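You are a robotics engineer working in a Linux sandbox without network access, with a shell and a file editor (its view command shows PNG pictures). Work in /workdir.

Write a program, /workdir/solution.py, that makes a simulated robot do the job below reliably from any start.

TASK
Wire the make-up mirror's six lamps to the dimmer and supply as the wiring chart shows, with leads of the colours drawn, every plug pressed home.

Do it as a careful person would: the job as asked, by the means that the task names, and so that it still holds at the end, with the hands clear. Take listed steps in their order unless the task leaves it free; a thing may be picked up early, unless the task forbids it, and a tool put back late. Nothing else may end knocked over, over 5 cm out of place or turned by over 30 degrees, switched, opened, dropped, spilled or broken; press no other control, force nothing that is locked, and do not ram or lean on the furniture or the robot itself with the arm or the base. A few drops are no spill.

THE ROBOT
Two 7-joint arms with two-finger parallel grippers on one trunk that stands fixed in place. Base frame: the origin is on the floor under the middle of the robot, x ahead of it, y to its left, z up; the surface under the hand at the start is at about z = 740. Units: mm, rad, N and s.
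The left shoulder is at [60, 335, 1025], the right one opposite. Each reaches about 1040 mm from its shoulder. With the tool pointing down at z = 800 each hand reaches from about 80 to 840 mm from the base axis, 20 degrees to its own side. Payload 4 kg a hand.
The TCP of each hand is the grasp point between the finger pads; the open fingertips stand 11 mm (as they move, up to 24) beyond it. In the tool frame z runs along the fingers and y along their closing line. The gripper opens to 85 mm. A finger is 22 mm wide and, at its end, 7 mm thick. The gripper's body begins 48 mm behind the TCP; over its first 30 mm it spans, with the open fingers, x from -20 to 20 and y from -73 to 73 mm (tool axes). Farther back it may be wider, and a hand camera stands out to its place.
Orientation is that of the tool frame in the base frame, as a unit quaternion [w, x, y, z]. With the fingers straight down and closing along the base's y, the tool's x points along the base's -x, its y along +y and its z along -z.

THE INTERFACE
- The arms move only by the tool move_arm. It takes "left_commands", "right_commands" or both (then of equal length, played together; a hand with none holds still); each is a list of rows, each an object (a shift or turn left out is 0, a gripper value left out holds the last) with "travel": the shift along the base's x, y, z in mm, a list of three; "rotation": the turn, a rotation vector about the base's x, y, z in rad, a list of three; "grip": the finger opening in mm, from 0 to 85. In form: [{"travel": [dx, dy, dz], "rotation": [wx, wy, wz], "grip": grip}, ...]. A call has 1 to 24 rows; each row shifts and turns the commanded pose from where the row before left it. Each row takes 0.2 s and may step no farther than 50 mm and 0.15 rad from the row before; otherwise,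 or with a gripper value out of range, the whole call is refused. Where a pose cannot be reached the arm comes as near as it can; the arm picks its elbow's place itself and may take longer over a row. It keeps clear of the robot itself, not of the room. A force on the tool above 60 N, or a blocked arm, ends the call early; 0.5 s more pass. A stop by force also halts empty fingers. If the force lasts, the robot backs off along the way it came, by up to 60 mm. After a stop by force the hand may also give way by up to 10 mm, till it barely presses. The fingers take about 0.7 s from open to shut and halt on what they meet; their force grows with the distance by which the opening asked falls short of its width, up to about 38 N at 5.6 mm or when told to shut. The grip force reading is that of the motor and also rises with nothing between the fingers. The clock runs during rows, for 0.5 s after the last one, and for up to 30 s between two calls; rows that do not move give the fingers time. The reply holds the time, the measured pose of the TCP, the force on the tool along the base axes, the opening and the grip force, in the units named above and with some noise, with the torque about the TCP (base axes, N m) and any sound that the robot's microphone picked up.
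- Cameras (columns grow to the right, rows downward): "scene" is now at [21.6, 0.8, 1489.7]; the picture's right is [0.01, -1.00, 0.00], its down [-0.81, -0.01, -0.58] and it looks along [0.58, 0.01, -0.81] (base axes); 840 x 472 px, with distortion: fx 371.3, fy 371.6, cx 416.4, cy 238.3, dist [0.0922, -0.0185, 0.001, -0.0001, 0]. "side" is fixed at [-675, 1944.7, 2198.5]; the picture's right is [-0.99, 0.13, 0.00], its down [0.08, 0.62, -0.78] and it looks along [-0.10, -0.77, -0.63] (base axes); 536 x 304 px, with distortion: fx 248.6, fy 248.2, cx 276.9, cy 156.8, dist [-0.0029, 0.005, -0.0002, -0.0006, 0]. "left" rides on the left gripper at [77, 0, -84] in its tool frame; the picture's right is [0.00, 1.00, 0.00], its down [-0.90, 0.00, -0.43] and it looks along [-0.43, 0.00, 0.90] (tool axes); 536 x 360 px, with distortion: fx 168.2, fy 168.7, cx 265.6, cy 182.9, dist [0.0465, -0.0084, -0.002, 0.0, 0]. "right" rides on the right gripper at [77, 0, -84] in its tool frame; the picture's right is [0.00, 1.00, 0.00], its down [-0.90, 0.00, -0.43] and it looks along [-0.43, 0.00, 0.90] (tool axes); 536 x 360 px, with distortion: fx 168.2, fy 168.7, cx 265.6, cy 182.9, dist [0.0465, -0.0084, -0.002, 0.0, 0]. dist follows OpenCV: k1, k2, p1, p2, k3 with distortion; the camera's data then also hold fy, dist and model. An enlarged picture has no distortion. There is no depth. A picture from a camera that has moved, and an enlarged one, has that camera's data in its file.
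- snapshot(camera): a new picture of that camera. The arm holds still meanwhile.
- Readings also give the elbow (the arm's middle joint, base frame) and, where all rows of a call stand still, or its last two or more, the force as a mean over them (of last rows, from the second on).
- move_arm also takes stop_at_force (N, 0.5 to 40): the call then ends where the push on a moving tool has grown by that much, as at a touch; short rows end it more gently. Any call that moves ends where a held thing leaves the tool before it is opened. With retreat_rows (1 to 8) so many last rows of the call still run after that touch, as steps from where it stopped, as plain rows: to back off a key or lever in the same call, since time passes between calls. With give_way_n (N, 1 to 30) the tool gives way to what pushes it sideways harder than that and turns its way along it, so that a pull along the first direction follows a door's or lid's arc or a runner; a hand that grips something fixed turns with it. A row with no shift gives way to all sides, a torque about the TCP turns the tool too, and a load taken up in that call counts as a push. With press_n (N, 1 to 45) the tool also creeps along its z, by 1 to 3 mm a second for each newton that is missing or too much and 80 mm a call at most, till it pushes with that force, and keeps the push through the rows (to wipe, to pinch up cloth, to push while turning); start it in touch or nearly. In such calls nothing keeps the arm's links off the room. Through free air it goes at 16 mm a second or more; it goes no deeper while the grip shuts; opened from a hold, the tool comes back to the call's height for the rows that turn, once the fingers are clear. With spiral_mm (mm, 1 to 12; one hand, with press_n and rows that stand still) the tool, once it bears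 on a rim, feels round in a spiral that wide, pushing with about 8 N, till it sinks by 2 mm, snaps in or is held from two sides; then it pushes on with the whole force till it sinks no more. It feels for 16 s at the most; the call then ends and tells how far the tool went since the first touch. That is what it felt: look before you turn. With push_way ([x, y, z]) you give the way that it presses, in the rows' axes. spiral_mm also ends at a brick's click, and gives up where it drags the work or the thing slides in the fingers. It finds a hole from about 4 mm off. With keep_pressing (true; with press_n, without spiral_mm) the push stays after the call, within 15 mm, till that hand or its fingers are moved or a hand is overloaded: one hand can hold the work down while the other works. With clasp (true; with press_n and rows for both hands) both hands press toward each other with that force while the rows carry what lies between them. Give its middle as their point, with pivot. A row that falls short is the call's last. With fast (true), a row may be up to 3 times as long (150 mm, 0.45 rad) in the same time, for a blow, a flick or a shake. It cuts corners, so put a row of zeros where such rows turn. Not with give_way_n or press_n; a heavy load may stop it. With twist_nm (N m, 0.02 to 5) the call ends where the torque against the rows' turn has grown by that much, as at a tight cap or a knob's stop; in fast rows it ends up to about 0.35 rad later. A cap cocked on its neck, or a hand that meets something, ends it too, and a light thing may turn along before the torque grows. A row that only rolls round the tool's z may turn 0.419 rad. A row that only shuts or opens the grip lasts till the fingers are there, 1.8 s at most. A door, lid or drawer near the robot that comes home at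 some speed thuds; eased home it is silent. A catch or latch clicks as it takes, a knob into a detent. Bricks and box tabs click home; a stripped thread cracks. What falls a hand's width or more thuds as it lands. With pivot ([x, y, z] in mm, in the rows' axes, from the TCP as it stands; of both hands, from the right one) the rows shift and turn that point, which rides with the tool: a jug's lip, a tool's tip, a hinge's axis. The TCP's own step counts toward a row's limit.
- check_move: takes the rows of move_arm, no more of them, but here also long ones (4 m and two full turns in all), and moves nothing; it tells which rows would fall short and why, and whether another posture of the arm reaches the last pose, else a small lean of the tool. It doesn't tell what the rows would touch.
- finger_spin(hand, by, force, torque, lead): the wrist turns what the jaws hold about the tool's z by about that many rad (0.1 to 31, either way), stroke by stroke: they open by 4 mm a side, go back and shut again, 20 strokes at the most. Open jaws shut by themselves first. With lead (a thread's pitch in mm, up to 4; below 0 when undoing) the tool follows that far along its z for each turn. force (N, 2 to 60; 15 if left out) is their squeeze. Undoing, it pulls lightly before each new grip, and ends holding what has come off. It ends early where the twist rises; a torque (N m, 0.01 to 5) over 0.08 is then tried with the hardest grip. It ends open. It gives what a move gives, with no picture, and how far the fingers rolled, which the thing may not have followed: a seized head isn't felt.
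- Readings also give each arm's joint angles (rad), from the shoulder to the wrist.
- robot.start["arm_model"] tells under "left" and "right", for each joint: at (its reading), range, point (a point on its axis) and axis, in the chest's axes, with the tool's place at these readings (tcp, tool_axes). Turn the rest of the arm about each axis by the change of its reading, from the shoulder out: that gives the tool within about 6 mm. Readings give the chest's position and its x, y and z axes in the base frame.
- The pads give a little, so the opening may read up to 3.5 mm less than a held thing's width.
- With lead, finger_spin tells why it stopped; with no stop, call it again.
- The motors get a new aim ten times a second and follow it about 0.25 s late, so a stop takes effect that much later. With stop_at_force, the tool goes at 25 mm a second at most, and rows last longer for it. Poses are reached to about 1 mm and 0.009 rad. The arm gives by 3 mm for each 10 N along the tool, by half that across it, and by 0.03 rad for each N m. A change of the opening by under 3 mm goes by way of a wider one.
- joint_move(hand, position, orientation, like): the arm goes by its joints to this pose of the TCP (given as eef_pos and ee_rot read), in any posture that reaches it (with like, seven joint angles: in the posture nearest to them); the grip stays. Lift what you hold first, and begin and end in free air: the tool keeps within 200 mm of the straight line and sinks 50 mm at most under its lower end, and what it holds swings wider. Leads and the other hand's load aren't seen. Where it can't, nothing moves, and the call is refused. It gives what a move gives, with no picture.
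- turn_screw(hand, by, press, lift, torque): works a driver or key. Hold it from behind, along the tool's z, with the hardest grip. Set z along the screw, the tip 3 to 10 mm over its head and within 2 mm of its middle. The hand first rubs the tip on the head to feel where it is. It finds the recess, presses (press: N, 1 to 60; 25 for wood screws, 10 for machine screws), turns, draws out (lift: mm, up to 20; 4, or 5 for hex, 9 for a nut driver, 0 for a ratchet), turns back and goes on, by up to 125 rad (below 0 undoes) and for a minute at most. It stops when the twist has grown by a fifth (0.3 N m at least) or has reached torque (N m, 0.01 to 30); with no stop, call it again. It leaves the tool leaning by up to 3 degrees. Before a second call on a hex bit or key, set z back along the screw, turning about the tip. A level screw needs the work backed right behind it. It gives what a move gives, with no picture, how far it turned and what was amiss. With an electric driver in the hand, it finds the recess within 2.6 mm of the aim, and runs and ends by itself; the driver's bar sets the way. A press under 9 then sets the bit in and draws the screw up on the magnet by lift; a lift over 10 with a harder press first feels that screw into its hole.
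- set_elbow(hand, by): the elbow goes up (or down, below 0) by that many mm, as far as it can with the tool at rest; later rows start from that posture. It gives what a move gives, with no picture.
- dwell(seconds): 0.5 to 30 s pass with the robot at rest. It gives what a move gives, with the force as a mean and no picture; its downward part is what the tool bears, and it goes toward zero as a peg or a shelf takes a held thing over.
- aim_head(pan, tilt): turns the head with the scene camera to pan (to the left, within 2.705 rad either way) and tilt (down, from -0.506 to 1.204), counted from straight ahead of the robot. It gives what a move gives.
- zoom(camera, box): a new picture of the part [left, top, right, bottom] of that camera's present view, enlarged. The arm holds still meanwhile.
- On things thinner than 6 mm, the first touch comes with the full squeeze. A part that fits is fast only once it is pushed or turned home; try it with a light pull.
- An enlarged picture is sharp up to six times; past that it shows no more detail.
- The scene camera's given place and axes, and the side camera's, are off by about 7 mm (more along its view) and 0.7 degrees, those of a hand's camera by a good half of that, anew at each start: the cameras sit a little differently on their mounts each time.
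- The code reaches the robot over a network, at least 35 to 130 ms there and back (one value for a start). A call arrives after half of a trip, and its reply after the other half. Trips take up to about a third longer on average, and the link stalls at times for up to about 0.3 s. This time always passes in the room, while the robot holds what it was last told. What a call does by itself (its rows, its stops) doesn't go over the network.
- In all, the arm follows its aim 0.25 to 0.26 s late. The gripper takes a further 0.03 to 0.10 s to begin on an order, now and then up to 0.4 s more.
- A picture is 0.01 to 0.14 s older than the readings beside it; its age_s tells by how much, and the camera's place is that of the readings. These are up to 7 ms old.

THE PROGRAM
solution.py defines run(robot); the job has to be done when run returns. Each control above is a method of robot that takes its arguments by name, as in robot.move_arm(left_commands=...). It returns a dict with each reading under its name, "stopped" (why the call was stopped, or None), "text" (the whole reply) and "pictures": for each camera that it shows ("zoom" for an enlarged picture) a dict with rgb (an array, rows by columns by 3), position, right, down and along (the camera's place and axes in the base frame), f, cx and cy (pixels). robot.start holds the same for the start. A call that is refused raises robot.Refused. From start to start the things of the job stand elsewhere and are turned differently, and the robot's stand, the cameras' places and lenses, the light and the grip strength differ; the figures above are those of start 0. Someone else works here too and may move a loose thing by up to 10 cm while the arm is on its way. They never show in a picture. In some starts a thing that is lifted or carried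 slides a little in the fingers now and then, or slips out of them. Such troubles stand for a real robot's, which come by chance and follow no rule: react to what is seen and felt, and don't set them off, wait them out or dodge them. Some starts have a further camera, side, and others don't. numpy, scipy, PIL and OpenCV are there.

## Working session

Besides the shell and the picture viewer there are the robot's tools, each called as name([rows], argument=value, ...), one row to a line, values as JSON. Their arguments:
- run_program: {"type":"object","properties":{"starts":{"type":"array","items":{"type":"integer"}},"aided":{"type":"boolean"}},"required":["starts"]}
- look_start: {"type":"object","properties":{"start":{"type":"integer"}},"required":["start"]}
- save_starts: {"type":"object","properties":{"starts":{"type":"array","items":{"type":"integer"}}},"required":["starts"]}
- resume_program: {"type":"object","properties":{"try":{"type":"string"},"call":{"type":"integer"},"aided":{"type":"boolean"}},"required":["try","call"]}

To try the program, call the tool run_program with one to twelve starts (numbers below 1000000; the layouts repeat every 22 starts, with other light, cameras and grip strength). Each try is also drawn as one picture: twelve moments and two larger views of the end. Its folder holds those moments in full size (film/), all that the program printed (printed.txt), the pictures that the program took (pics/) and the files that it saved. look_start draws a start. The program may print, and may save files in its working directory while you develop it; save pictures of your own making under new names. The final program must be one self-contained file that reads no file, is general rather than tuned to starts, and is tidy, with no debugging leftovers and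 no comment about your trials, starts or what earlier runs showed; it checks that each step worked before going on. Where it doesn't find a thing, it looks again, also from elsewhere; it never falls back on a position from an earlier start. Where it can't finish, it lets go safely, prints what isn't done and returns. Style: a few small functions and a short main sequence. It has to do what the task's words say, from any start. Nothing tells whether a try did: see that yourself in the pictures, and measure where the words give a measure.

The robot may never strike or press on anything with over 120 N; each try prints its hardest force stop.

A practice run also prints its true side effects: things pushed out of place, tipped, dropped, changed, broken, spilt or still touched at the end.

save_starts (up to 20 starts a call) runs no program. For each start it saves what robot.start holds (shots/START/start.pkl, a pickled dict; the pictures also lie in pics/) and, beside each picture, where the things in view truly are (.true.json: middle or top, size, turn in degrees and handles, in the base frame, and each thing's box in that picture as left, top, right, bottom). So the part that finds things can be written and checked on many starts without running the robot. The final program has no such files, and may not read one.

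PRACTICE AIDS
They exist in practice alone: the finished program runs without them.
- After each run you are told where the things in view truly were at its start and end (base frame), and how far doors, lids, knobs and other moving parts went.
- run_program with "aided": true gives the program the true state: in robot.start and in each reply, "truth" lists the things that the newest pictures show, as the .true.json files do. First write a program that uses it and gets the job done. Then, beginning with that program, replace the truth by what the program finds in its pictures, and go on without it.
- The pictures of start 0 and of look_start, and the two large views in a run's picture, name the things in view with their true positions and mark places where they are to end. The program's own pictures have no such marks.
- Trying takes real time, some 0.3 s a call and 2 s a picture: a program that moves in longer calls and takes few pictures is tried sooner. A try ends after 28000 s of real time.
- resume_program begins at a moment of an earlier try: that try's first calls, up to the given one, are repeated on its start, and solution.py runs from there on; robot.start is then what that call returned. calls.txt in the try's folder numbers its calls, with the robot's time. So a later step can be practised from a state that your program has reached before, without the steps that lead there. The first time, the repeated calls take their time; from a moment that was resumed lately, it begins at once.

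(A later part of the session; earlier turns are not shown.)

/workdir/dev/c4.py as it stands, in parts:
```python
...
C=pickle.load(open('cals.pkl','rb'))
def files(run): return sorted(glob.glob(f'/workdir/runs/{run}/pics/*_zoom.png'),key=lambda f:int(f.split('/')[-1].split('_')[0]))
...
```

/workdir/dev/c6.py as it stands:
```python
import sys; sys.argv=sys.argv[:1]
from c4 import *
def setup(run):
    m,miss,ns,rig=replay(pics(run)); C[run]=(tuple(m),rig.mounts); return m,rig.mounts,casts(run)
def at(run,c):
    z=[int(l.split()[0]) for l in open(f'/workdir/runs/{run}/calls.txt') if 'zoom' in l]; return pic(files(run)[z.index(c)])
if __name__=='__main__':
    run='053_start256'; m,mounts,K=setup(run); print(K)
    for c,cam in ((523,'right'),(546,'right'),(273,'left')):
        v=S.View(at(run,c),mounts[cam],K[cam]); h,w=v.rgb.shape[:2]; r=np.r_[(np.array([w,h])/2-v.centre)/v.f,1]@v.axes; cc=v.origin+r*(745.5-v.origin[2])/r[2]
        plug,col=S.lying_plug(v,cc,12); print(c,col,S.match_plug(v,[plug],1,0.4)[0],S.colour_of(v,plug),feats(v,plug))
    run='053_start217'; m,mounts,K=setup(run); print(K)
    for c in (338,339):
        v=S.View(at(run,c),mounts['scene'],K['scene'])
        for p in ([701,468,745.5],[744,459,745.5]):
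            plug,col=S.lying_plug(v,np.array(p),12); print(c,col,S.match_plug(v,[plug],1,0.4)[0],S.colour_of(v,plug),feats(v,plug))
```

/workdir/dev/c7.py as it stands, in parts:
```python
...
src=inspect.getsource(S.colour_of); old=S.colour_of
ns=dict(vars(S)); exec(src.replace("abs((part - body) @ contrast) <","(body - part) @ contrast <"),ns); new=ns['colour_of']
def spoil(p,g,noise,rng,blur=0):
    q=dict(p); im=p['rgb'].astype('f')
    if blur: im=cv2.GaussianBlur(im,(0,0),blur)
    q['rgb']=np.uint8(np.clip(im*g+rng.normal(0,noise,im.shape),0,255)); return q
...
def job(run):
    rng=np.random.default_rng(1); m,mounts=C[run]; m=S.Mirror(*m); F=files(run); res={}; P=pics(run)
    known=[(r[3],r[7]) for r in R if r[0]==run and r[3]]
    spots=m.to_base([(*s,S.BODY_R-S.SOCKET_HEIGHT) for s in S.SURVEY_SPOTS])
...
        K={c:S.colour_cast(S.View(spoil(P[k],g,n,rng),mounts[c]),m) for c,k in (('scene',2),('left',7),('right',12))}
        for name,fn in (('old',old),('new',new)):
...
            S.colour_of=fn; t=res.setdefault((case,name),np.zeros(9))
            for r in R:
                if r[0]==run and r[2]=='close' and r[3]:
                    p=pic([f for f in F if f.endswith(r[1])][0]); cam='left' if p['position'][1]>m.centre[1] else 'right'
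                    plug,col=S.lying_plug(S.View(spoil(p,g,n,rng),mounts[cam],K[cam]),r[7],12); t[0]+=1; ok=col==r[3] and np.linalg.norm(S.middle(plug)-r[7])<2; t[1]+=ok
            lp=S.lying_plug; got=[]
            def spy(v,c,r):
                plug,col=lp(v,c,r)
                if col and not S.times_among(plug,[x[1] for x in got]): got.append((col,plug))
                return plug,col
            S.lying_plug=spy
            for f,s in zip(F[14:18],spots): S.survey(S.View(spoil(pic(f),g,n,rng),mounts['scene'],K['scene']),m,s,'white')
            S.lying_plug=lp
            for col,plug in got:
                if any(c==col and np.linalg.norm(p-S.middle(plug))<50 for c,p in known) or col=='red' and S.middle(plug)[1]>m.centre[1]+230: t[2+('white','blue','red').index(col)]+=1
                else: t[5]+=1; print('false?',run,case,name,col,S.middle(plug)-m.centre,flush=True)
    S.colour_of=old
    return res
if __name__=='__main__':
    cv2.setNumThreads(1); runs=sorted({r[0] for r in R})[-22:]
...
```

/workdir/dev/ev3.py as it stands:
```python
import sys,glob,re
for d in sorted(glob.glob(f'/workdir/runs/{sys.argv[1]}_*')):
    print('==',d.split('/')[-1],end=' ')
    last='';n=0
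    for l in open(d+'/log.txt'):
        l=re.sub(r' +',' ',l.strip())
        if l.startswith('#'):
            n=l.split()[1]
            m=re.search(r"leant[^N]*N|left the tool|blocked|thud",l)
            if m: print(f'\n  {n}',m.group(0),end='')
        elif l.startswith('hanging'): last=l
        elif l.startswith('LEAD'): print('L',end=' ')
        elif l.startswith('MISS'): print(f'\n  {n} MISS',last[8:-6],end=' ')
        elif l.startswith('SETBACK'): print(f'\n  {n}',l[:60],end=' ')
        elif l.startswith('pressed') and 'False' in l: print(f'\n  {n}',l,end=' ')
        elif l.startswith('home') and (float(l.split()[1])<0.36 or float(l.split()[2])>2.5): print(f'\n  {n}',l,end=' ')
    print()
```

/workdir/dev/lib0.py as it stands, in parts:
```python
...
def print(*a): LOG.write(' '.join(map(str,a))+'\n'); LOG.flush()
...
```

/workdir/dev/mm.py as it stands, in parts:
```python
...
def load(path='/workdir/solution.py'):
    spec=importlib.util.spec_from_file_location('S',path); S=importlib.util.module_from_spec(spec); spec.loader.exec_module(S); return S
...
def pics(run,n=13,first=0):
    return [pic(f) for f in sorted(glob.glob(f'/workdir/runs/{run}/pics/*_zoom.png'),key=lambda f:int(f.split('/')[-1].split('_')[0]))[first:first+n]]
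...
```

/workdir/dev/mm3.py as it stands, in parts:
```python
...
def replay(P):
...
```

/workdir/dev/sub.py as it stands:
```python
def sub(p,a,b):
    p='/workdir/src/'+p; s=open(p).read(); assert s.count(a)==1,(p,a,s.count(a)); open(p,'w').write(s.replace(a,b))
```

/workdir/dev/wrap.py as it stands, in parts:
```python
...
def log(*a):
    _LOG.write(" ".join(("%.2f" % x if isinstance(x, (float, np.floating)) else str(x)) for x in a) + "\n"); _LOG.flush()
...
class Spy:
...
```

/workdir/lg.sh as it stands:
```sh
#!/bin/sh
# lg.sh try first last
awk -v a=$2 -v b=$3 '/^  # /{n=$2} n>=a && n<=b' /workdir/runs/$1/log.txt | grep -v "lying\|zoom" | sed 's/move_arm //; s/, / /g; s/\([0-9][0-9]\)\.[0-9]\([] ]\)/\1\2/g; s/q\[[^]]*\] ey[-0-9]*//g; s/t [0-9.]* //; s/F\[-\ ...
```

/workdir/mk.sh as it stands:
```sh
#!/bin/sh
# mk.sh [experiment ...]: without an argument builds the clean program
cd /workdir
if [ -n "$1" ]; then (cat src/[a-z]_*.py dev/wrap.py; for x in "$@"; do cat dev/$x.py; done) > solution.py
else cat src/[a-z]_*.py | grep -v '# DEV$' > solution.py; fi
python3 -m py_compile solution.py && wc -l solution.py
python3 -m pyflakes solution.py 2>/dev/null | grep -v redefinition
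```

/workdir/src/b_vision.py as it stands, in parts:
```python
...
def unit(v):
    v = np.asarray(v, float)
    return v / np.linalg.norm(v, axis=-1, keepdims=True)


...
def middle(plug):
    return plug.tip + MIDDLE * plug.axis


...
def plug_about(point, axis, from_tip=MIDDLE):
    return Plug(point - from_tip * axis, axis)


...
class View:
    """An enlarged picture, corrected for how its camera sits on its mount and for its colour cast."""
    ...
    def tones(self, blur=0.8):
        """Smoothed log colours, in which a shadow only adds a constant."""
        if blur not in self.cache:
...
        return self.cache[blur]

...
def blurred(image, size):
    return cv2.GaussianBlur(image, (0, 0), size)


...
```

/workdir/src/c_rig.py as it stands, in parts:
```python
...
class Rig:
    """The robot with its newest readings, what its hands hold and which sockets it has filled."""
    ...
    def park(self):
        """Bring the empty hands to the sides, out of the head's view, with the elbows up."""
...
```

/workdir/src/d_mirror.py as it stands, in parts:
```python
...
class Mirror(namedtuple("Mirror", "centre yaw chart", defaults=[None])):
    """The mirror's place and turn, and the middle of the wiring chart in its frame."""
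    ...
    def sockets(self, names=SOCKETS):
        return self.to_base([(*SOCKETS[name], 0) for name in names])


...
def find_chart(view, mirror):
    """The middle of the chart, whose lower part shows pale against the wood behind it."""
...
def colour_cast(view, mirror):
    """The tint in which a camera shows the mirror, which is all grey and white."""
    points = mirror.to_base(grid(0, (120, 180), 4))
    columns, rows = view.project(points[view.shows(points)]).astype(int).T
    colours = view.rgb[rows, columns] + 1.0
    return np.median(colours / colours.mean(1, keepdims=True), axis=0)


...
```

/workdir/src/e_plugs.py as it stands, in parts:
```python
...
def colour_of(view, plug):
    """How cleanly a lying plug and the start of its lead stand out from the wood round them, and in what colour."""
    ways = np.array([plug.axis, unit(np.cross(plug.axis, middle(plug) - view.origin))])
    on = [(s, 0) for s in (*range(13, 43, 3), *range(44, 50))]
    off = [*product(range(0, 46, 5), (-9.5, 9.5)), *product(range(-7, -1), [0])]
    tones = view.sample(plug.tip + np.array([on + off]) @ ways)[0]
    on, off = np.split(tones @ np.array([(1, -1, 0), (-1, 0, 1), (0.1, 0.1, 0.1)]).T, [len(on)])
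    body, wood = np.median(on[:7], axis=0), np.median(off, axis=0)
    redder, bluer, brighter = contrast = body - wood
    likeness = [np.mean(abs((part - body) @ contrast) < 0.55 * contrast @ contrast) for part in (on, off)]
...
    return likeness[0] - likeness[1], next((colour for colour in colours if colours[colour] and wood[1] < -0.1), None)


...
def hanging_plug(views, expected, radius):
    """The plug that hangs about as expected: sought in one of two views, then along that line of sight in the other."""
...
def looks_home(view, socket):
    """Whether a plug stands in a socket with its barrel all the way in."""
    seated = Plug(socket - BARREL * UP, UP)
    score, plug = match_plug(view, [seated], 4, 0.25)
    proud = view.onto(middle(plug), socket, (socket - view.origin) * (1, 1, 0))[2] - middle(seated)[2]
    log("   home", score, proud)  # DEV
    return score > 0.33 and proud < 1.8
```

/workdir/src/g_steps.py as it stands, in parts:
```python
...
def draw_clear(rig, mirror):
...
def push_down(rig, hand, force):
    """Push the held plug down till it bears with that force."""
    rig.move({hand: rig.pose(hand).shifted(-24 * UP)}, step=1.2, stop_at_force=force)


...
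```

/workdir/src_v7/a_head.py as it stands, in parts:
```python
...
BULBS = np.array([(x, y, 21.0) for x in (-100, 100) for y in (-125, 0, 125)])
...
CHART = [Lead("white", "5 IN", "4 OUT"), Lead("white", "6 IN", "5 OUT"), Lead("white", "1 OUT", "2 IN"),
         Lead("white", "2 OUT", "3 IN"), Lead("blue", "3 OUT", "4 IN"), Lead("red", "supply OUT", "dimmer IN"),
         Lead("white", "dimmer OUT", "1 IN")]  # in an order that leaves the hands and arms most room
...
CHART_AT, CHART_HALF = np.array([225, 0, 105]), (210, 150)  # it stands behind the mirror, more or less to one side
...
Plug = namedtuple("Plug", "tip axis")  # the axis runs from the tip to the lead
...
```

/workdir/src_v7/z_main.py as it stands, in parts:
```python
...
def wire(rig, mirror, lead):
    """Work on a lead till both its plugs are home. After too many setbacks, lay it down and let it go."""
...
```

```bash
cd /workdir; PYTHONPATH=dev python3 - <<'E'
from sub import sub
sub('e_plugs.py','''    colours = {"red": redder > 0.3, "blue": bluer > 0.55 and body[1] > 0.3, "white": bluer > 0.1 and brighter > -0.1}''','''    colours = {"red": redder > 0.27, "blue": body[1] - body[0] > 0.39, "white": bluer > 0.1 and brighter > -0.1}''')
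sub('e_plugs.py',"abs((part - body) @ contrast) <","(body - part) @ contrast <")
E
./mk.sh; cd dev; sed -i "s/^CASES=.*/CASES={'plain':(1,0),'over':(2.0,1),'cold':(np.array([0.8,1,1.22]),1),'warm':(np.array([1.22,1,0.78]),1)}/; s/if name=='old' and case not in('plain','over'): continue/if name=='old': continue/" c7.py;  time OMP_NUM_THREADS=1 timeout 575 python3 c7.py 2>&1 | tail -16; python3 c6.py | head -4
```

```text
1093 solution.py
false? 051_start2001 over new white [142.02 349.95 -28.8 ]
false? 051_start2001 warm new blue [-163.97  237.24  -28.8 ]
false? 051_start2001 warm new blue [-207.51  232.85  -28.8 ]
false? 051_start2005 over new white [ -2.7 374.2 -28.8]
false? 051_start2003 warm new blue [ -26.19 -239.83  -28.8 ]
false? 051_start2003 warm new blue [   9.79 -293.22  -28.8 ]
false? 051_start2003 warm new blue [ -70.15 -240.85  -28.8 ]
false? 051_start2003 warm new blue [-218.17 -171.76  -28.8 ]
false? 051_start2003 warm new blue [-174.4  -164.74  -28.8 ]
false? 051_start2003 warm new blue [-92.02 358.51 -28.8 ]
false? 051_start2003 warm new blue [-135.7   350.81  -28.8 ]
close n ok | survey white blue red false
('plain', 'new') [161. 161. 220.  44.  44.   0.]
('over', 'new') [161. 159. 185.  33.  20.   2.]
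('cold', 'new') [161. 160. 220.  44.  44.   0.]
('warm', 'new') [161. 161. 190.  44.  44.  30.]
{'scene': array([1.11, 0.99, 0.91]), 'left': array([1.06, 1.  , 0.94]), 'right': array([1.13, 0.99, 0.89])}
523 blue 0.6568522 (np.float64(1.0), 'blue') [-0.27  0.73 -0.07 -0.13  0.41  0.15 -0.32]
546 blue 0.659223 (np.float64(1.0), 'blue') [-0.29  0.77 -0.06 -0.14  0.46  0.15 -0.31]
273 blue 0.7732779 (np.float64(1.0), 'blue') [-0.51  1.17 -0.03 -0.39  0.85  0.12 -0.31]
real	4m56.208s
user	8m54.513s
sys	0m0.486s
```

```bash
cd /workdir; PYTHONPATH=dev python3 - <<'E'
from sub import sub
sub('b_vision.py','np.log(blurred(self.rgb / np.float32(self.cast), blur) + 20)','np.log(blurred(np.minimum(self.rgb / np.float32(self.cast), 255), blur) + 20)')
sub('d_mirror.py','''    return np.median(colours / colours.mean(1, keepdims=True), axis=0)
''','''    cast = np.median(colours / colours.mean(1, keepdims=True), axis=0)
    return cast / cast.max()
''')
E
./mk.sh; cd dev; time OMP_NUM_THREADS=1 timeout 575 python3 c7.py 2>&1 | tail -10
```

```text
1094 solution.py
false? 051_start2001 over new white [-21.58 386.76 -28.8 ]
false? 051_start2001 over new white [142.02 349.95 -28.8 ]
false? 051_start2003 over new white [ 61.07 369.09 -28.8 ]
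false? 051_start2007 over new white [-25.01 380.57 -28.8 ]
false? 051_start2009 over new white [ 58.32 339.29 -28.8 ]
close n ok | survey white blue red false
('plain', 'new') [161. 161. 220.  44.  44.   0.]
('over', 'new') [161. 160. 164.  26.  19.   9.]
('cold', 'new') [161. 161. 220.  44.  44.   0.]
('warm', 'new') [161. 161. 220.  44.  44.   0.]
real	4m31.802s
user	8m15.432s
sys	0m1.707s
```

```bash
cd /workdir; sed -i 's/np.float32(self.cast), 255)/np.float32(self.cast), 280)/' src/b_vision.py; ./mk.sh; cd dev; sed -i "s/^CASES=.*/CASES={'over':(2.0,1),'warm':(np.array([1.22,1,0.78]),1)}/" c7.py; OMP_NUM_THREADS=1 timeout 575 python3 c7.py 2>&1 | tail -3
cat > c8.py <<'E'
import sys; sys.argv=sys.argv[:1]
from c7 import *
CASES={'over':(2.0,1),'under':(0.4,3),'grain':(1,9),'cold':(np.array([0.8,1,1.22]),1)}
def job(run):
    rng=np.random.default_rng(1); m,mounts=C[run]; m=S.Mirror(*m); P=pics(run,14); out=[run]
    for case,(g,n) in CASES.items():
        Q=[spoil(p,g,n,rng) for p in P]; m2,miss,ns,rig=replay(Q[:13])
        if m2 is None: out.append(f'{case}: NO BULBS'); continue
        try: ch=(S.find_chart(S.View(Q[13],mounts['scene'],S.colour_cast(S.View(Q[2],mounts['scene']),m)),m)-S.find_chart(S.View(P[13],mounts['scene']),m))[1]
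        except S.Setback: ch='NONE'
        res=[]
        for which in (0,1):
            bad=far=0; H=sorted(glob.glob(f'/workdir/runs/{run}/hang*.pkl'))[::5]
            for f in H:
                vs,(plug,exp)=pickle.load(open(f,'rb')); plug=S.Plug(*plug); views=[]
                for k,(p,o,a) in enumerate(vs):
                    v=S.View(spoil(p,g,n,rng) if k==which else p,np.zeros(6)); v.origin,v.axes=o,a; views.append(v)
                try: q=S.hanging_plug(views,S.plug_about(exp,S.unit(plug.axis+S.UP)),65 if np.linalg.norm(exp-S.middle(plug))>8 else 25); far+=np.linalg.norm(S.middle(q)-S.middle(plug))>2
                except S.Miss: bad+=1
            res.append(f'{bad}+{far}/{len(H)}')
        names=[x for x in S.SOCKETS if x!='6 OUT']; L=[pic(f) for f in files(run)[-15:-1]]
        home=sum(S.looks_home(S.View(spoil(p,g,n,rng),mounts['scene']),m.sockets([x])[0]) for x,p in zip(names,L))
        out.append(f'{case}: {np.linalg.norm(m2.centre-m.centre):.1f} n{min(ns)} ch{ch} hang {res[0]} {res[1]} home{home}')
    print(' | '.join(out),flush=True)
if __name__=='__main__':
    cv2.setNumThreads(1)
    with Pool(2) as p: p.map(job,[r for r in C if r.startswith('049')],1)
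E
OMP_NUM_THREADS=1 python3 c8.py > c8.out 2>&1 &
sleep 400; cat c8.out
```

```text
1094 solution.py
close n ok | survey white blue red false
('over', 'new') [161. 160. 184.  29.  20.   6.]
('warm', 'new') [161. 161. 220.  44.  44.   0.]
049_start1005 | over: 0.0 n6 ch0.0 hang 0+0/6 0+0/6 home14 | under: 0.0 n5 ch0.0 hang 0+0/6 0+0/6 home14 | grain: 0.0 n5 ch0.0 hang 0+0/6 0+0/6 home14 | cold: 0.0 n6 ch0.0 hang 0+0/6 0+0/6 home14
049_start1010 | over: 0.0 n6 ch0.0 hang 0+0/7 0+0/7 home14 | under: 0.0 n6 ch0.0 hang 0+0/7 0+0/7 home14 | grain: 0.0 n6 ch0.0 hang 0+0/7 0+0/7 home14 | cold: 0.0 n6 ch0.0 hang 0+0/7 0+0/7 home14
049_start103 | over: 0.0 n5 ch0.0 hang 0+0/6 0+0/6 home13 | under: 0.1 n5 ch0.0 hang 0+0/6 0+0/6 home14 | grain: 0.1 n5 ch0.0 hang 0+0/6 0+0/6 home14 | cold: 0.1 n5 ch0.0 hang 0+0/6 0+0/6 home14
049_start121 | over: 0.0 n6 ch1.0 hang 0+0/6 0+0/6 home14 | under: 0.0 n5 ch0.0 hang 0+0/6 0+0/6 home14 | grain: 0.0 n5 ch0.0 hang 0+0/6 0+0/6 home14 | cold: 0.0 n5 ch0.0 hang 0+0/6 0+0/6 home14
049_start201 | over: 0.0 n6 ch0.0 hang 0+0/6 0+0/6 home14 | under: 0.0 n5 ch0.0 hang 0+0/6 0+0/6 home14 | grain: 0.0 n5 ch0.0 hang 0+0/6 0+0/6 home14 | cold: 0.0 n6 ch0.0 hang 0+0/6 0+0/6 home14
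049_start218 | over: 0.0 n6 ch0.0 hang 0+0/6 0+0/6 home14 | under: 0.0 n4 ch0.0 hang 0+0/6 0+0/6 home14 | grain: 0.0 n5 ch0.0 hang 0+0/6 0+0/6 home14 | cold: 0.1 n5 ch0.0 hang 0+0/6 0+0/6 home14
```

```bash
cd /workdir; PYTHONPATH=dev python3 - <<'E'
from sub import sub
sub('b_vision.py','''            self.cache[blur] = np.log(blurred(np.minimum(self.rgb / np.float32(self.cast), 280), blur) + 20)
''','''            balanced = np.minimum(self.rgb / np.float32(self.cast), 280)  # the limit keeps burnt-out whites white
            self.cache[blur] = np.log(blurred(balanced, blur) + 20)
''')
E
cat > dev/x8.py <<'E'
def run(robot):
    rig = Rig(Spy(robot)); m = Mirror(np.array([598., -80., 774.3]), 0., CHART_AT + (0, 40, 0))
    for lead in CHART[:5]: rig.filled.update({lead.left: True, lead.right: True})
    if draw_clear(rig, m): rig.filled.update({"3 OUT": False, "4 IN": False})
    wire(rig, m, CHART[4]); rig.park()
E
./mk.sh x8
```

```text
1199 solution.py
```

resume_program(try="053_start256", call=332)

```text
start 256: the program ran to its end; ended at 691 s after 41 calls; force stops 0; side effects: none; picture: runs/062_start256/film.png
truly, at the start (base frame, mm): red link lead middle [784.0, 308.0, 743.0]; red barrel plug middle [746.0, 242.0, 745.0], turned -19.0 degrees; red barrel plug middle [789.0, 232.0, 745.0], turned 175.0 degrees; blue link lead middle [585.0, 341.0, 742.0]; blue barrel plug middle [561.0, 248.0, 745.0], turned -1.0 degrees; blue barrel plug middle [605.0, 247.0, 745.0], turned 178.0 degrees; white link lead middle [411.0, 290.0, 743.0]; white barrel plug middle [401.0, 220.0, 745.0], turned 5.0 degrees; white barrel plug middle [445.0, 227.0, 745.0], turned -165.0 degrees; white link lead middle [418.0, -397.0, 743.0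]; white barrel plug middle [369.0, -345.0, 745.0], turned 30.0 degrees; white barrel plug middle [409.0, -326.0, 745.0], turned -160.0 degrees; white link lead middle [476.0, -426.0, 743.0]; white barrel plug middle [475.0, -354.0, 745.0], turned -13.0 degrees; white barrel plug middle [517.0, -367.0, 745.0], turned 157.0 degrees; white link lead middle [634.0, -391.0, 743.0]
truly, at the end (base frame, mm): red link lead middle [784.0, 308.0, 743.0]; red barrel plug middle [746.0, 242.0, 745.0], turned -19.0 degrees; red barrel plug middle [789.0, 232.0, 745.0], turned 175.0 degrees; blue link lead middle [605.0, -213.0, 831.0]; blue barrel plug middle [499.0, -245.0, 786.0], turned 174.0 degrees; blue barrel plug middle [698.0, -245.0, 786.0], turned -121.0 degrees; white link lead middle [715.0, -12.0, 849.0]; white barrel plug middle [698.0, 6.0, 786.0], turned 165.0 degrees; white barrel plug middle [698.0, -40.0, 786.0], turned 178.0 degrees; white link lead middle [711.0, -148.0, 851.0]; white barrel plug middle [698.0, -165.0, 786.0], turned -164.0 degrees; white barrel plug middle [698.0, -120.0, 786.0], turned 148.0 degrees; white link lead middle [511.0, -25.0, 849.0]; white barrel plug middle [498.0, -40.0, 786.0], turned -162.0 degrees; white barrel plug middle [498.0, 5.0, 786.0], turned 151.0 degrees; white link lead middle [500.0, -160.0, 840.0]
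```

```bash
cd /workdir; ./lg.sh 062_start256 0 70 110 | grep -v snapshot; ./mk.sh x2 x5
```

```text
 # 1 dwell 
 # 5 aim_head 
 # 7 L [517 -214 840] w23 R [698 -288 835] w24 
 # 8 L [516 -214 845] F[-0.3 -1.5 -3.2] w23 {'stop_at_force': 4} ["stopped in row 1 (left hand): the force on 
 # 9 L [516 -218 835] w23 
 # 10 L [516 -218 834] w4.1 
 # 11 L [491 -218 833] w4.3 {'stop_at_force': 5} ["stopped in row 8 (left hand): the force on the tool changed
 # 12 L [490 -219 850] w4.1 {'stop_at_force': 4} ["stopped in row 1 (left hand): the force on the tool changed
 # 13 L [515 -218 834] w4.1 
 # 14 L [515 -218 835] w4.1 
 # 15 L [469 -219 834] w4.1 {'stop_at_force': 5} 
 # 16 L [470 -218 943] w4.1 {'stop_at_force': 4} 
 # 17 R [699 -288 944] w24 {'stop_at_force': 4} 
LEAD Lead(colour='blue' left='3 OUT' right='4 IN')
 # 18 L [399 468 1019] w4.1 R [420 -336 1019] w24 
 # 19 L [399 469 1019] w21 
 # 20 L [515 -218 944] w21 
 # 21 L [516 -213 840] w21 
 # 22 L [500 -238 809] w21 
 # 23 L [501 -239 808] w21 
 # 24 L [501 -239 809] w11 
 # 25 L [501 -238 807] w11 {'stop_at_force': 22} ["stopped in row 18 (left hand): the force on the tool change
 # 26 L [500 -238 807] w24 
 # 27 L [514 -215 840] w24 
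 # 28 L [517 -213 945] w24 {'stop_at_force': 4} 
 # 29 L [399 466 1018] w24 R [419 -334 1019] w24 
 # 30 R [419 -334 1019] w22 
 # 31 R [697 -284 944] w22 
 # 32 R [697 -285 837] w22 
 # 33 R [698 -254 808] w22 
 # 34 R [698 -252 807] w22 
 # 35 R [698 -254 807] w22 
 # 36 R [698 -254 807] w10 
 # 37 R [698 -254 807] F[-0.8 -1.9 2.9] w10 {'stop_at_force': 22} ["stopped in row 14 (right hand): the force 
 # 38 R [698 -253 806] w24 
 # 39 R [698 -283 837] w24 
 # 40 R [697 -284 943] w24 {'stop_at_force': 4} 
 # 41 L [400 470 1019] w24 R [420 -333 1021] w24 
1217 solution.py
```

```bash
cd /workdir; sed -i 's/shifted(-24 \* UP)}, step=1.2, stop_at_force=force/shifted(-35 * UP)}, step=1.5, stop_at_force=force/' src/g_steps.py; grep -n "35 \* UP" src/g_steps.py; ./mk.sh x2 x5
```

```text
182:    rig.move({hand: rig.pose(hand).shifted(-35 * UP)}, step=1.5, stop_at_force=force)
1217 solution.py
```

run_program(starts=[256,217,9,300,301,302], aided=true)

```text
start 256: the program ran to its end; ended at 867 s after 472 calls; force stops 0; side effects: none; picture: runs/063_start256/film.png
truly, at the start (base frame, mm): red link lead middle [784.0, 308.0, 743.0]; red barrel plug middle [746.0, 242.0, 745.0], turned -19.0 degrees; red barrel plug middle [789.0, 232.0, 745.0], turned 175.0 degrees; blue link lead middle [585.0, 341.0, 742.0]; blue barrel plug middle [561.0, 248.0, 745.0], turned -1.0 degrees; blue barrel plug middle [605.0, 247.0, 745.0], turned 178.0 degrees; white link lead middle [411.0, 290.0, 743.0]; white barrel plug middle [401.0, 220.0, 745.0], turned 5.0 degrees; white barrel plug middle [445.0, 227.0, 745.0], turned -165.0 degrees; white link lead middle [418.0, -397.0, 743.0]; white barrel plug middle [369.0, -345.0, 745.0], turned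 30.0 degrees; white barrel plug middle [409.0, -326.0, 745.0], turned -160.0 degrees; white link lead middle [476.0, -426.0, 743.0]; white barrel plug middle [475.0, -354.0, 745.0], turned -13.0 degrees; white barrel plug middle [517.0, -367.0, 745.0], turned 157.0 degrees; white link lead middle [634.0, -391.0, 743.0]
truly, at the end (base frame, mm): red link lead middle [616.0, 202.0, 841.0]; red barrel plug middle [598.0, 175.0, 786.0], turned -79.0 degrees; red barrel plug middle [658.0, 176.0, 786.0], turned 90.0 degrees; blue link lead middle [605.0, -215.0, 828.0]; blue barrel plug middle [499.0, -244.0, 786.0], turned 104.0 degrees; blue barrel plug middle [698.0, -245.0, 786.0], turned -117.0 degrees; white link lead middle [714.0, -13.0, 850.0]; white barrel plug middle [698.0, 6.0, 786.0], turned 166.0 degrees; white barrel plug middle [698.0, -40.0, 786.0], turned 177.0 degrees; white link lead middle [712.0, -148.0, 851.0]; white barrel plug middle [698.0, -165.0, 786.0], turned -163.0 degrees; white barrel plug middle [698.0, -120.0, 786.0], turned 149.0 degrees; white link lead middle [509.0, -26.0, 849.0]; white barrel plug middle [498.0, -39.0, 786.0], turned -164.0 degrees; white barrel plug middle [498.0, 6.0, 786.0], turned 137.0 degrees; white link lead middle [505.0, -152.0, 851.0]
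Setback from supply OUT to dimmer IN: stopped in row 4 (right hand): the held thing left the tool; the commanded pose is now the measured one
All seven leads are plugged in.

start 217: the program ran to its end; ended at 867 s after 462 calls; force stops 0; side effects: none; picture: runs/063_start217/film.png
truly, at the start (base frame, mm): red link lead middle [738.0, 535.0, 743.0]; red barrel plug middle [701.0, 468.0, 745.0], turned -18.0 degrees; red barrel plug middle [744.0, 459.0, 745.0], turned 176.0 degrees; blue link lead middle [607.0, 517.0, 742.0]; blue barrel plug middle [605.0, 422.0, 745.0], turned 12.0 degrees; blue barrel plug middle [648.0, 431.0, 745.0], turned -169.0 degrees; white link lead middle [521.0, 518.0, 743.0]; white barrel plug middle [504.0, 449.0, 745.0], turned 0.0 degrees; white barrel plug middle [548.0, 452.0, 745.0], turned -170.0 degrees; white link lead middle [439.0, -119.0, 743.0]; white barrel plug middle [382.0, -76.0, 745.0], turned 39.0 degrees; white barrel plug middle [418.0, -51.0, 745.0], turned -150.0 degrees; white link lead middle [572.0, -250.0, 743.0]; white barrel plug middle [579.0, -178.0, 745.0], turned -19.0 degrees; white barrel plug middle [619.0, -196.0, 745.0], turned 151.0 degrees; white link lead middle [696.0, -268.0, 743.0]
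truly, at the end (base frame, mm): red link lead middle [690.0, 324.0, 855.0]; red barrel plug middle [708.0, 325.0, 786.0], turned 161.0 degrees; red barrel plug middle [648.0, 325.0, 786.0], turned -142.0 degrees; blue link lead middle [655.0, -66.0, 829.0]; blue barrel plug middle [548.0, -95.0, 786.0], turned 104.0 degrees; blue barrel plug middle [748.0, -95.0, 786.0], turned -123.0 degrees; white link lead middle [765.0, 139.0, 849.0]; white barrel plug middle [748.0, 156.0, 786.0], turned 163.0 degrees; white barrel plug middle [748.0, 110.0, 786.0], turned -170.0 degrees; white link lead middle [760.0, 3.0, 851.0]; white barrel plug middle [748.0, -15.0, 786.0], turned -165.0 degrees; white barrel plug middle [748.0, 31.0, 786.0], turned 150.0 degrees; white link lead middle [566.0, 128.0, 845.0]; white barrel plug middle [548.0, 110.0, 786.0], turned -166.0 degrees; white barrel plug middle [548.0, 156.0, 786.0], turned 137.0 degrees; white link lead middle [557.0, 0.0, 850.0]
All seven leads are plugged in.

start 9: the program ran to its end; ended at 903 s after 453 calls; force stops 0; side effects: none; picture: runs/063_start9/film.png
truly, at the start (base frame, mm): red link lead middle [801.0, 280.0, 743.0]; red barrel plug middle [758.0, 217.0, 745.0], turned -24.0 degrees; red barrel plug middle [800.0, 203.0, 745.0], turned 170.0 degrees; blue link lead middle [668.0, 316.0, 742.0]; blue barrel plug middle [627.0, 230.0, 745.0], turned -12.0 degrees; blue barrel plug middle [670.0, 220.0, 745.0], turned 167.0 degrees; white link lead middle [432.0, 253.0, 743.0]; white barrel plug middle [429.0, 181.0, 745.0], turned 11.0 degrees; white barrel plug middle [471.0, 193.0, 745.0], turned -159.0 degrees; white link lead middle [458.0, -422.0, 743.0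]; white barrel plug middle [444.0, -352.0, 745.0], turned -2.0 degrees; white barrel plug middle [487.0, -357.0, 745.0], turned 169.0 degrees; white link lead middle [598.0, -435.0, 743.0]; white barrel plug middle [580.0, -366.0, 745.0], turned 1.0 degrees; white barrel plug middle [624.0, -369.0, 745.0], turned 172.0 degrees; white link lead middle [661.0, -476.0, 743.0]
truly, at the end (base frame, mm): red link lead middle [690.0, 125.0, 855.0]; red barrel plug middle [708.0, 126.0, 786.0], turned 159.0 degrees; red barrel plug middle [648.0, 126.0, 786.0], turned -135.0 degrees; blue link lead middle [655.0, -264.0, 826.0]; blue barrel plug middle [548.0, -295.0, 786.0], turned 115.0 degrees; blue barrel plug middle [748.0, -295.0, 786.0], turned -123.0 degrees; white link lead middle [765.0, -65.0, 849.0]; white barrel plug middle [748.0, -45.0, 786.0], turned 166.0 degrees; white barrel plug middle [748.0, -90.0, 786.0], turned 173.0 degrees; white link lead middle [762.0, -197.0, 851.0]; white barrel plug middle [748.0, -215.0, 786.0], turned -163.0 degrees; white barrel plug middle [748.0, -170.0, 786.0], turned 165.0 degrees; white link lead middle [563.0, -74.0, 847.0]; white barrel plug middle [548.0, -90.0, 786.0], turned -163.0 degrees; white barrel plug middle [548.0, -45.0, 786.0], turned 153.0 degrees; white link lead middle [558.0, -198.0, 850.0]
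All seven leads are plugged in.

start 300: the program ran to its end; ended at 869 s after 469 calls; force stops 0; side effects: none; picture: runs/063_start300/film.png
truly, at the start (base frame, mm): red link lead middle [784.0, 308.0, 743.0]; red barrel plug middle [746.0, 242.0, 745.0], turned -19.0 degrees; red barrel plug middle [789.0, 232.0, 745.0], turned 175.0 degrees; blue link lead middle [585.0, 341.0, 742.0]; blue barrel plug middle [561.0, 248.0, 745.0], turned -1.0 degrees; blue barrel plug middle [605.0, 247.0, 745.0], turned 178.0 degrees; white link lead middle [411.0, 290.0, 743.0]; white barrel plug middle [401.0, 220.0, 745.0], turned 5.0 degrees; white barrel plug middle [445.0, 227.0, 745.0], turned -165.0 degrees; white link lead middle [418.0, -397.0, 743.0]; white barrel plug middle [369.0, -345.0, 745.0], turned 30.0 degrees; white barrel plug middle [409.0, -326.0, 745.0], turned -160.0 degrees; white link lead middle [476.0, -426.0, 743.0]; white barrel plug middle [475.0, -354.0, 745.0], turned -13.0 degrees; white barrel plug middle [517.0, -367.0, 745.0], turned 157.0 degrees; white link lead middle [634.0, -391.0, 743.0]
truly, at the end (base frame, mm): red link lead middle [617.0, 201.0, 844.0]; red barrel plug middle [598.0, 175.0, 786.0], turned -75.0 degrees; red barrel plug middle [657.0, 176.0, 786.0], turned 76.0 degrees; blue link lead middle [604.0, -216.0, 825.0]; blue barrel plug middle [498.0, -245.0, 786.0], turned 103.0 degrees; blue barrel plug middle [698.0, -245.0, 786.0], turned -118.0 degrees; white link lead middle [716.0, -13.0, 849.0]; white barrel plug middle [698.0, 5.0, 786.0], turned 162.0 degrees; white barrel plug middle [698.0, -40.0, 786.0], turned 178.0 degrees; white link lead middle [708.0,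 -147.0, 852.0]; white barrel plug middle [698.0, -165.0, 786.0], turned -169.0 degrees; white barrel plug middle [698.0, -120.0, 786.0], turned 162.0 degrees; white link lead middle [511.0, -24.0, 850.0]; white barrel plug middle [498.0, -40.0, 786.0], turned -166.0 degrees; white barrel plug middle [498.0, 5.0, 786.0], turned 147.0 degrees; white link lead middle [507.0, -153.0, 848.0]
All seven leads are plugged in.

start 301: the program ran to its end; ended at 865 s after 471 calls; force stops 0; side effects: none; picture: runs/063_start301/film.png
truly, at the start (base frame, mm): red link lead middle [737.0, 485.0, 743.0]; red barrel plug middle [738.0, 408.0, 745.0], turned 12.0 degrees; red barrel plug middle [780.0, 422.0, 745.0], turned -154.0 degrees; blue link lead middle [645.0, 485.0, 742.0]; blue barrel plug middle [574.0, 421.0, 745.0], turned -34.0 degrees; blue barrel plug middle [610.0, 396.0, 745.0], turned 145.0 degrees; white link lead middle [383.0, 374.0, 743.0]; white barrel plug middle [381.0, 302.0, 745.0], turned 12.0 degrees; white barrel plug middle [423.0, 315.0, 745.0], turned -158.0 degrees; white link lead middle [374.0, -237.0, 743.0]; white barrel plug middle [389.0, -168.0, 745.0], turned -26.0 degrees; white barrel plug middle [427.0, -190.0, 745.0], turned 145.0 degrees; white link lead middle [572.0, -244.0, 743.0]; white barrel plug middle [538.0, -181.0, 745.0], turned 15.0 degrees; white barrel plug middle [581.0, -173.0, 745.0], turned -174.0 degrees; white link lead middle [677.0, -291.0, 743.0]
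truly, at the end (base frame, mm): red link lead middle [617.0, 350.0, 844.0]; red barrel plug middle [598.0, 325.0, 786.0], turned -75.0 degrees; red barrel plug middle [658.0, 325.0, 786.0], turned 77.0 degrees; blue link lead middle [603.0, -67.0, 825.0]; blue barrel plug middle [498.0, -95.0, 786.0], turned 104.0 degrees; blue barrel plug middle [698.0, -95.0, 786.0], turned -119.0 degrees; white link lead middle [711.0, 13.0, 851.0]; white barrel plug middle [698.0, 30.0, 786.0], turned 165.0 degrees; white barrel plug middle [698.0, -15.0, 786.0], turned -159.0 degrees; white link lead middle [711.0, 124.0, 850.0]; white barrel plug middle [698.0, 110.0, 786.0], turned 164.0 degrees; white barrel plug middle [698.0, 155.0, 786.0], turned 143.0 degrees; white link lead middle [511.0, 126.0, 850.0]; white barrel plug middle [498.0, 110.0, 786.0], turned -163.0 degrees; white barrel plug middle [498.0, 155.0, 786.0], turned 150.0 degrees; white link lead middle [508.0, -2.0, 850.0]
Setback from dimmer OUT to 1 IN: stopped in row 9 (right hand): the held thing left the tool; the commanded pose is now the measured one
All seven leads are plugged in.

start 302: the program ran to its end; ended at 863 s after 462 calls; force stops 0; side effects: none; picture: runs/063_start302/film.png
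truly, at the start (base frame, mm): red link lead middle [672.0, 440.0, 745.0]; red barrel plug middle [695.0, 365.0, 745.0], turned -149.0 degrees; red barrel plug middle [727.0, 390.0, 745.0], turned -149.0 degrees; blue link lead middle [621.0, 484.0, 743.0]; blue barrel plug middle [590.0, 391.0, 745.0], turned 172.0 degrees; blue barrel plug middle [631.0, 393.0, 746.0], turned -99.0 degrees; white link lead middle [496.0, 428.0, 743.0]; white barrel plug middle [449.0, 374.0, 745.0], turned -27.0 degrees; white barrel plug middle [490.0, 357.0, 745.0], turned 163.0 degrees; white link lead middle [448.0, -306.0, 743.0]; white barrel plug middle [441.0, -235.0, 745.0], turned -8.0 degrees; white barrel plug middle [484.0, -244.0, 745.0], turned 163.0 degrees; white link lead middle [561.0, -328.0, 743.0]; white barrel plug middle [528.0, -265.0, 745.0], turned 15.0 degrees; white barrel plug middle [571.0, -258.0, 745.0], turned -175.0 degrees; white link lead middle [640.0, -291.0, 743.0]
truly, at the end (base frame, mm): red link lead middle [637.0, 278.0, 856.0]; red barrel plug middle [658.0, 276.0, 786.0], turned 164.0 degrees; red barrel plug middle [598.0, 275.0, 786.0], turned -147.0 degrees; blue link lead middle [595.0, -165.0, 843.0]; blue barrel plug middle [698.0, -145.0, 786.0], turned -93.0 degrees; blue barrel plug middle [498.0, -145.0, 786.0], turned 72.0 degrees; white link lead middle [716.0, 88.0, 849.0]; white barrel plug middle [698.0, 105.0, 786.0], turned 163.0 degrees; white barrel plug middle [698.0, 60.0, 786.0], turned -165.0 degrees; white link lead middle [710.0, -49.0, 851.0]; white barrel plug middle [698.0, -65.0, 786.0], turned -162.0 degrees; white barrel plug middle [698.0, -20.0, 786.0], turned 150.0 degrees; white link lead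 middle [510.0, 76.0, 850.0]; white barrel plug middle [498.0, 60.0, 786.0], turned -164.0 degrees; white barrel plug middle [498.0, 105.0, 786.0], turned 137.0 degrees; white link lead middle [508.0, -52.0, 849.0]
All seven leads are plugged in.
```

```bash
cd /workdir; for r in runs/063_start*; do echo $r rises $(grep -c "stop_at_force': 4}" $r/log.txt) caught $(grep "stop_at_force': 4}" $r/log.txt | grep -c stopped) pops $(grep -c "pop'" $r/log.txt) rows $(grep "stop_at_force': 18" $r/log.txt | sed 's/.*in row \([0-9]*\).*/\1/' | cut -c1-6 | tr '\n' ' '); grep "SEAT" $r/log.txt | awk '{printf "%d/%s ", $2, $3}'; echo; done; python3 dev/ev3.py 063
```

```text
runs/063_start217 rises 14 caught 0 pops 0 rows 11 11 10 12 8 9 8 9 9 11 10 11 8 10
786/3 786/1 786/2 786/0 786/0 786/2 786/1 786/2 786/1 786/0 
runs/063_start256 rises 14 caught 0 pops 0 rows 11 10 10 9 8 8 9 8 10 9 9 11 7 9
786/2 786/2 786/3 786/0 786/0 786/1 786/0 786/1 786/1 786/1 
runs/063_start300 rises 14 caught 0 pops 0 rows 12 10 11 10 9 8 11 8 11 9 8 9 7 9
786/0 786/0 786/0 786/1 786/0 786/0 786/1 786/1 786/1 786/3 
runs/063_start301 rises 14 caught 0 pops 0 rows 11 11 11 12 8 8 8 8 9 9 9 11 7 10
786/0 786/0 786/1 786/0 786/0 786/0 786/1 786/0 786/1 786/1 
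runs/063_start302 rises 14 caught 0 pops 0 rows 11 10 9 11 7 8 9 8 10 9 9 11 8 10
786/1 786/1 786/2 786/1 786/1 786/1 786/1 786/1 786/1 786/1 
runs/063_start9 rises 14 caught 0 pops 0 rows 12 11 11 10 9 8 10 8 11 10 10 11 8 9
786/1 786/2 786/1 786/1 786/0 786/0 786/2 786/0 786/1 786/1 
== 063_start217 L L L L L L L 
== 063_start256 L L L L L L 
  349 left the tool
  349 SETBACK stopped in row 4 (right hand): the held thing left t L 
== 063_start300 L L L L L L L 
== 063_start301 L L L L L L L 
  393 left the tool
  393 SETBACK stopped in row 9 (right hand): the held thing left t 
== 063_start302 L L L L L L L 
== 063_start9 L L L L L L L 
```

```bash
cd /workdir && ./mk.sh && wc -l solution.py && awk 'length>120' solution.py; grep -n "DEV\|[^.]log(\|keep(" solution.py; cp solution.py clean_v9.py; python3 -c "import ast;ast.parse(open('solution.py').read())"; diff clean_v8.py clean_v9.py
```

```text
1095 solution.py
152c152,153
<             self.cache[blur] = np.log(blurred(self.rgb / np.float32(self.cast), blur) + 20)
---
>             balanced = np.minimum(self.rgb / np.float32(self.cast), 280)  # the limit keeps burnt-out whites white
>             self.cache[blur] = np.log(blurred(balanced, blur) + 20)
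340c341
<         """Move one hand or both in a straight line, turning the way round that the wrist allows."""
---
>         """Move the hands straight to their goals, turning the way that the wrists allow; tells what stopped them."""
352a354
>         return stopped
470c472,473
<     return np.median(colours / colours.mean(1, keepdims=True), axis=0)
---
>     cast = np.median(colours / colours.mean(1, keepdims=True), axis=0)
>     return cast / cast.max()
559,560c562,563
<     likeness = [np.mean(abs((part - body) @ contrast) < 0.55 * contrast @ contrast) for part in (on, off)]
<     colours = {"red": redder > 0.3, "blue": bluer > 0.6 and body[1] > 0.4, "white": bluer > 0.1 and brighter > -0.1}
---
>     likeness = [np.mean((body - part) @ contrast < 0.55 * contrast @ contrast) for part in (on, off)]
>     colours = {"red": redder > 0.27, "blue": body[1] - body[0] > 0.39, "white": bluer > 0.1 and brighter > -0.1}
751a755,768
> def rise_clear(rig, hand, mirror):
>     """Raise an empty hand over the leads; tells whether one had caught on a knuckle and had to be slipped off."""
>     low, height, caught = rig.pose(hand).backed(-8), mirror.centre[2] + OVER_LEADS + 50, False
>     for aside in np.sign(low.at[0] - mirror.centre[0]) * np.array([35, 45, -20, 40]):
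>         if not rig.move({hand: rig.pose(hand).raised(hand, height)}, stop_at_force=4):
>             return caught
>         caught = True
>         rig.move({hand: low}, step=5)
>         rig.grip(hand, 5)
>         rig.move({hand: low.shifted((aside, 0, 0))}, step=5, stop_at_force=5)
>     rig.move({hand: rig.pose(hand).raised(hand, height)}, step=10)
>     return caught
> 
> 
753c770
<     """Open the empty hands, draw them off along their fingers, then up over the leads."""
---
>     """Open the empty hands, draw them off along their fingers, then up; tells whether they tugged at a lead."""
758,759c775,776
<     rig.move({hand: rig.pose(hand).backed(45) for hand in low}, step=15)
<     rig.move({hand: rig.pose(hand).raised(hand, mirror.centre[2] + OVER_LEADS + 50) for hand in low})
---
>     rig.move({hand: rig.pose(hand).backed(43) for hand in low}, step=15)
>     return any([rise_clear(rig, hand, mirror) for hand in low])
913c930
<     rig.move({hand: rig.pose(hand).shifted(-24 * UP)}, step=1.2, stop_at_force=force)
---
>     rig.move({hand: rig.pose(hand).shifted(-35 * UP)}, step=1.5, stop_at_force=force)
947c964,965
<     draw_clear(rig, mirror)
---
>     if draw_clear(rig, mirror):
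>         rig.filled.update({target.name: False for target in targets.values()})
```

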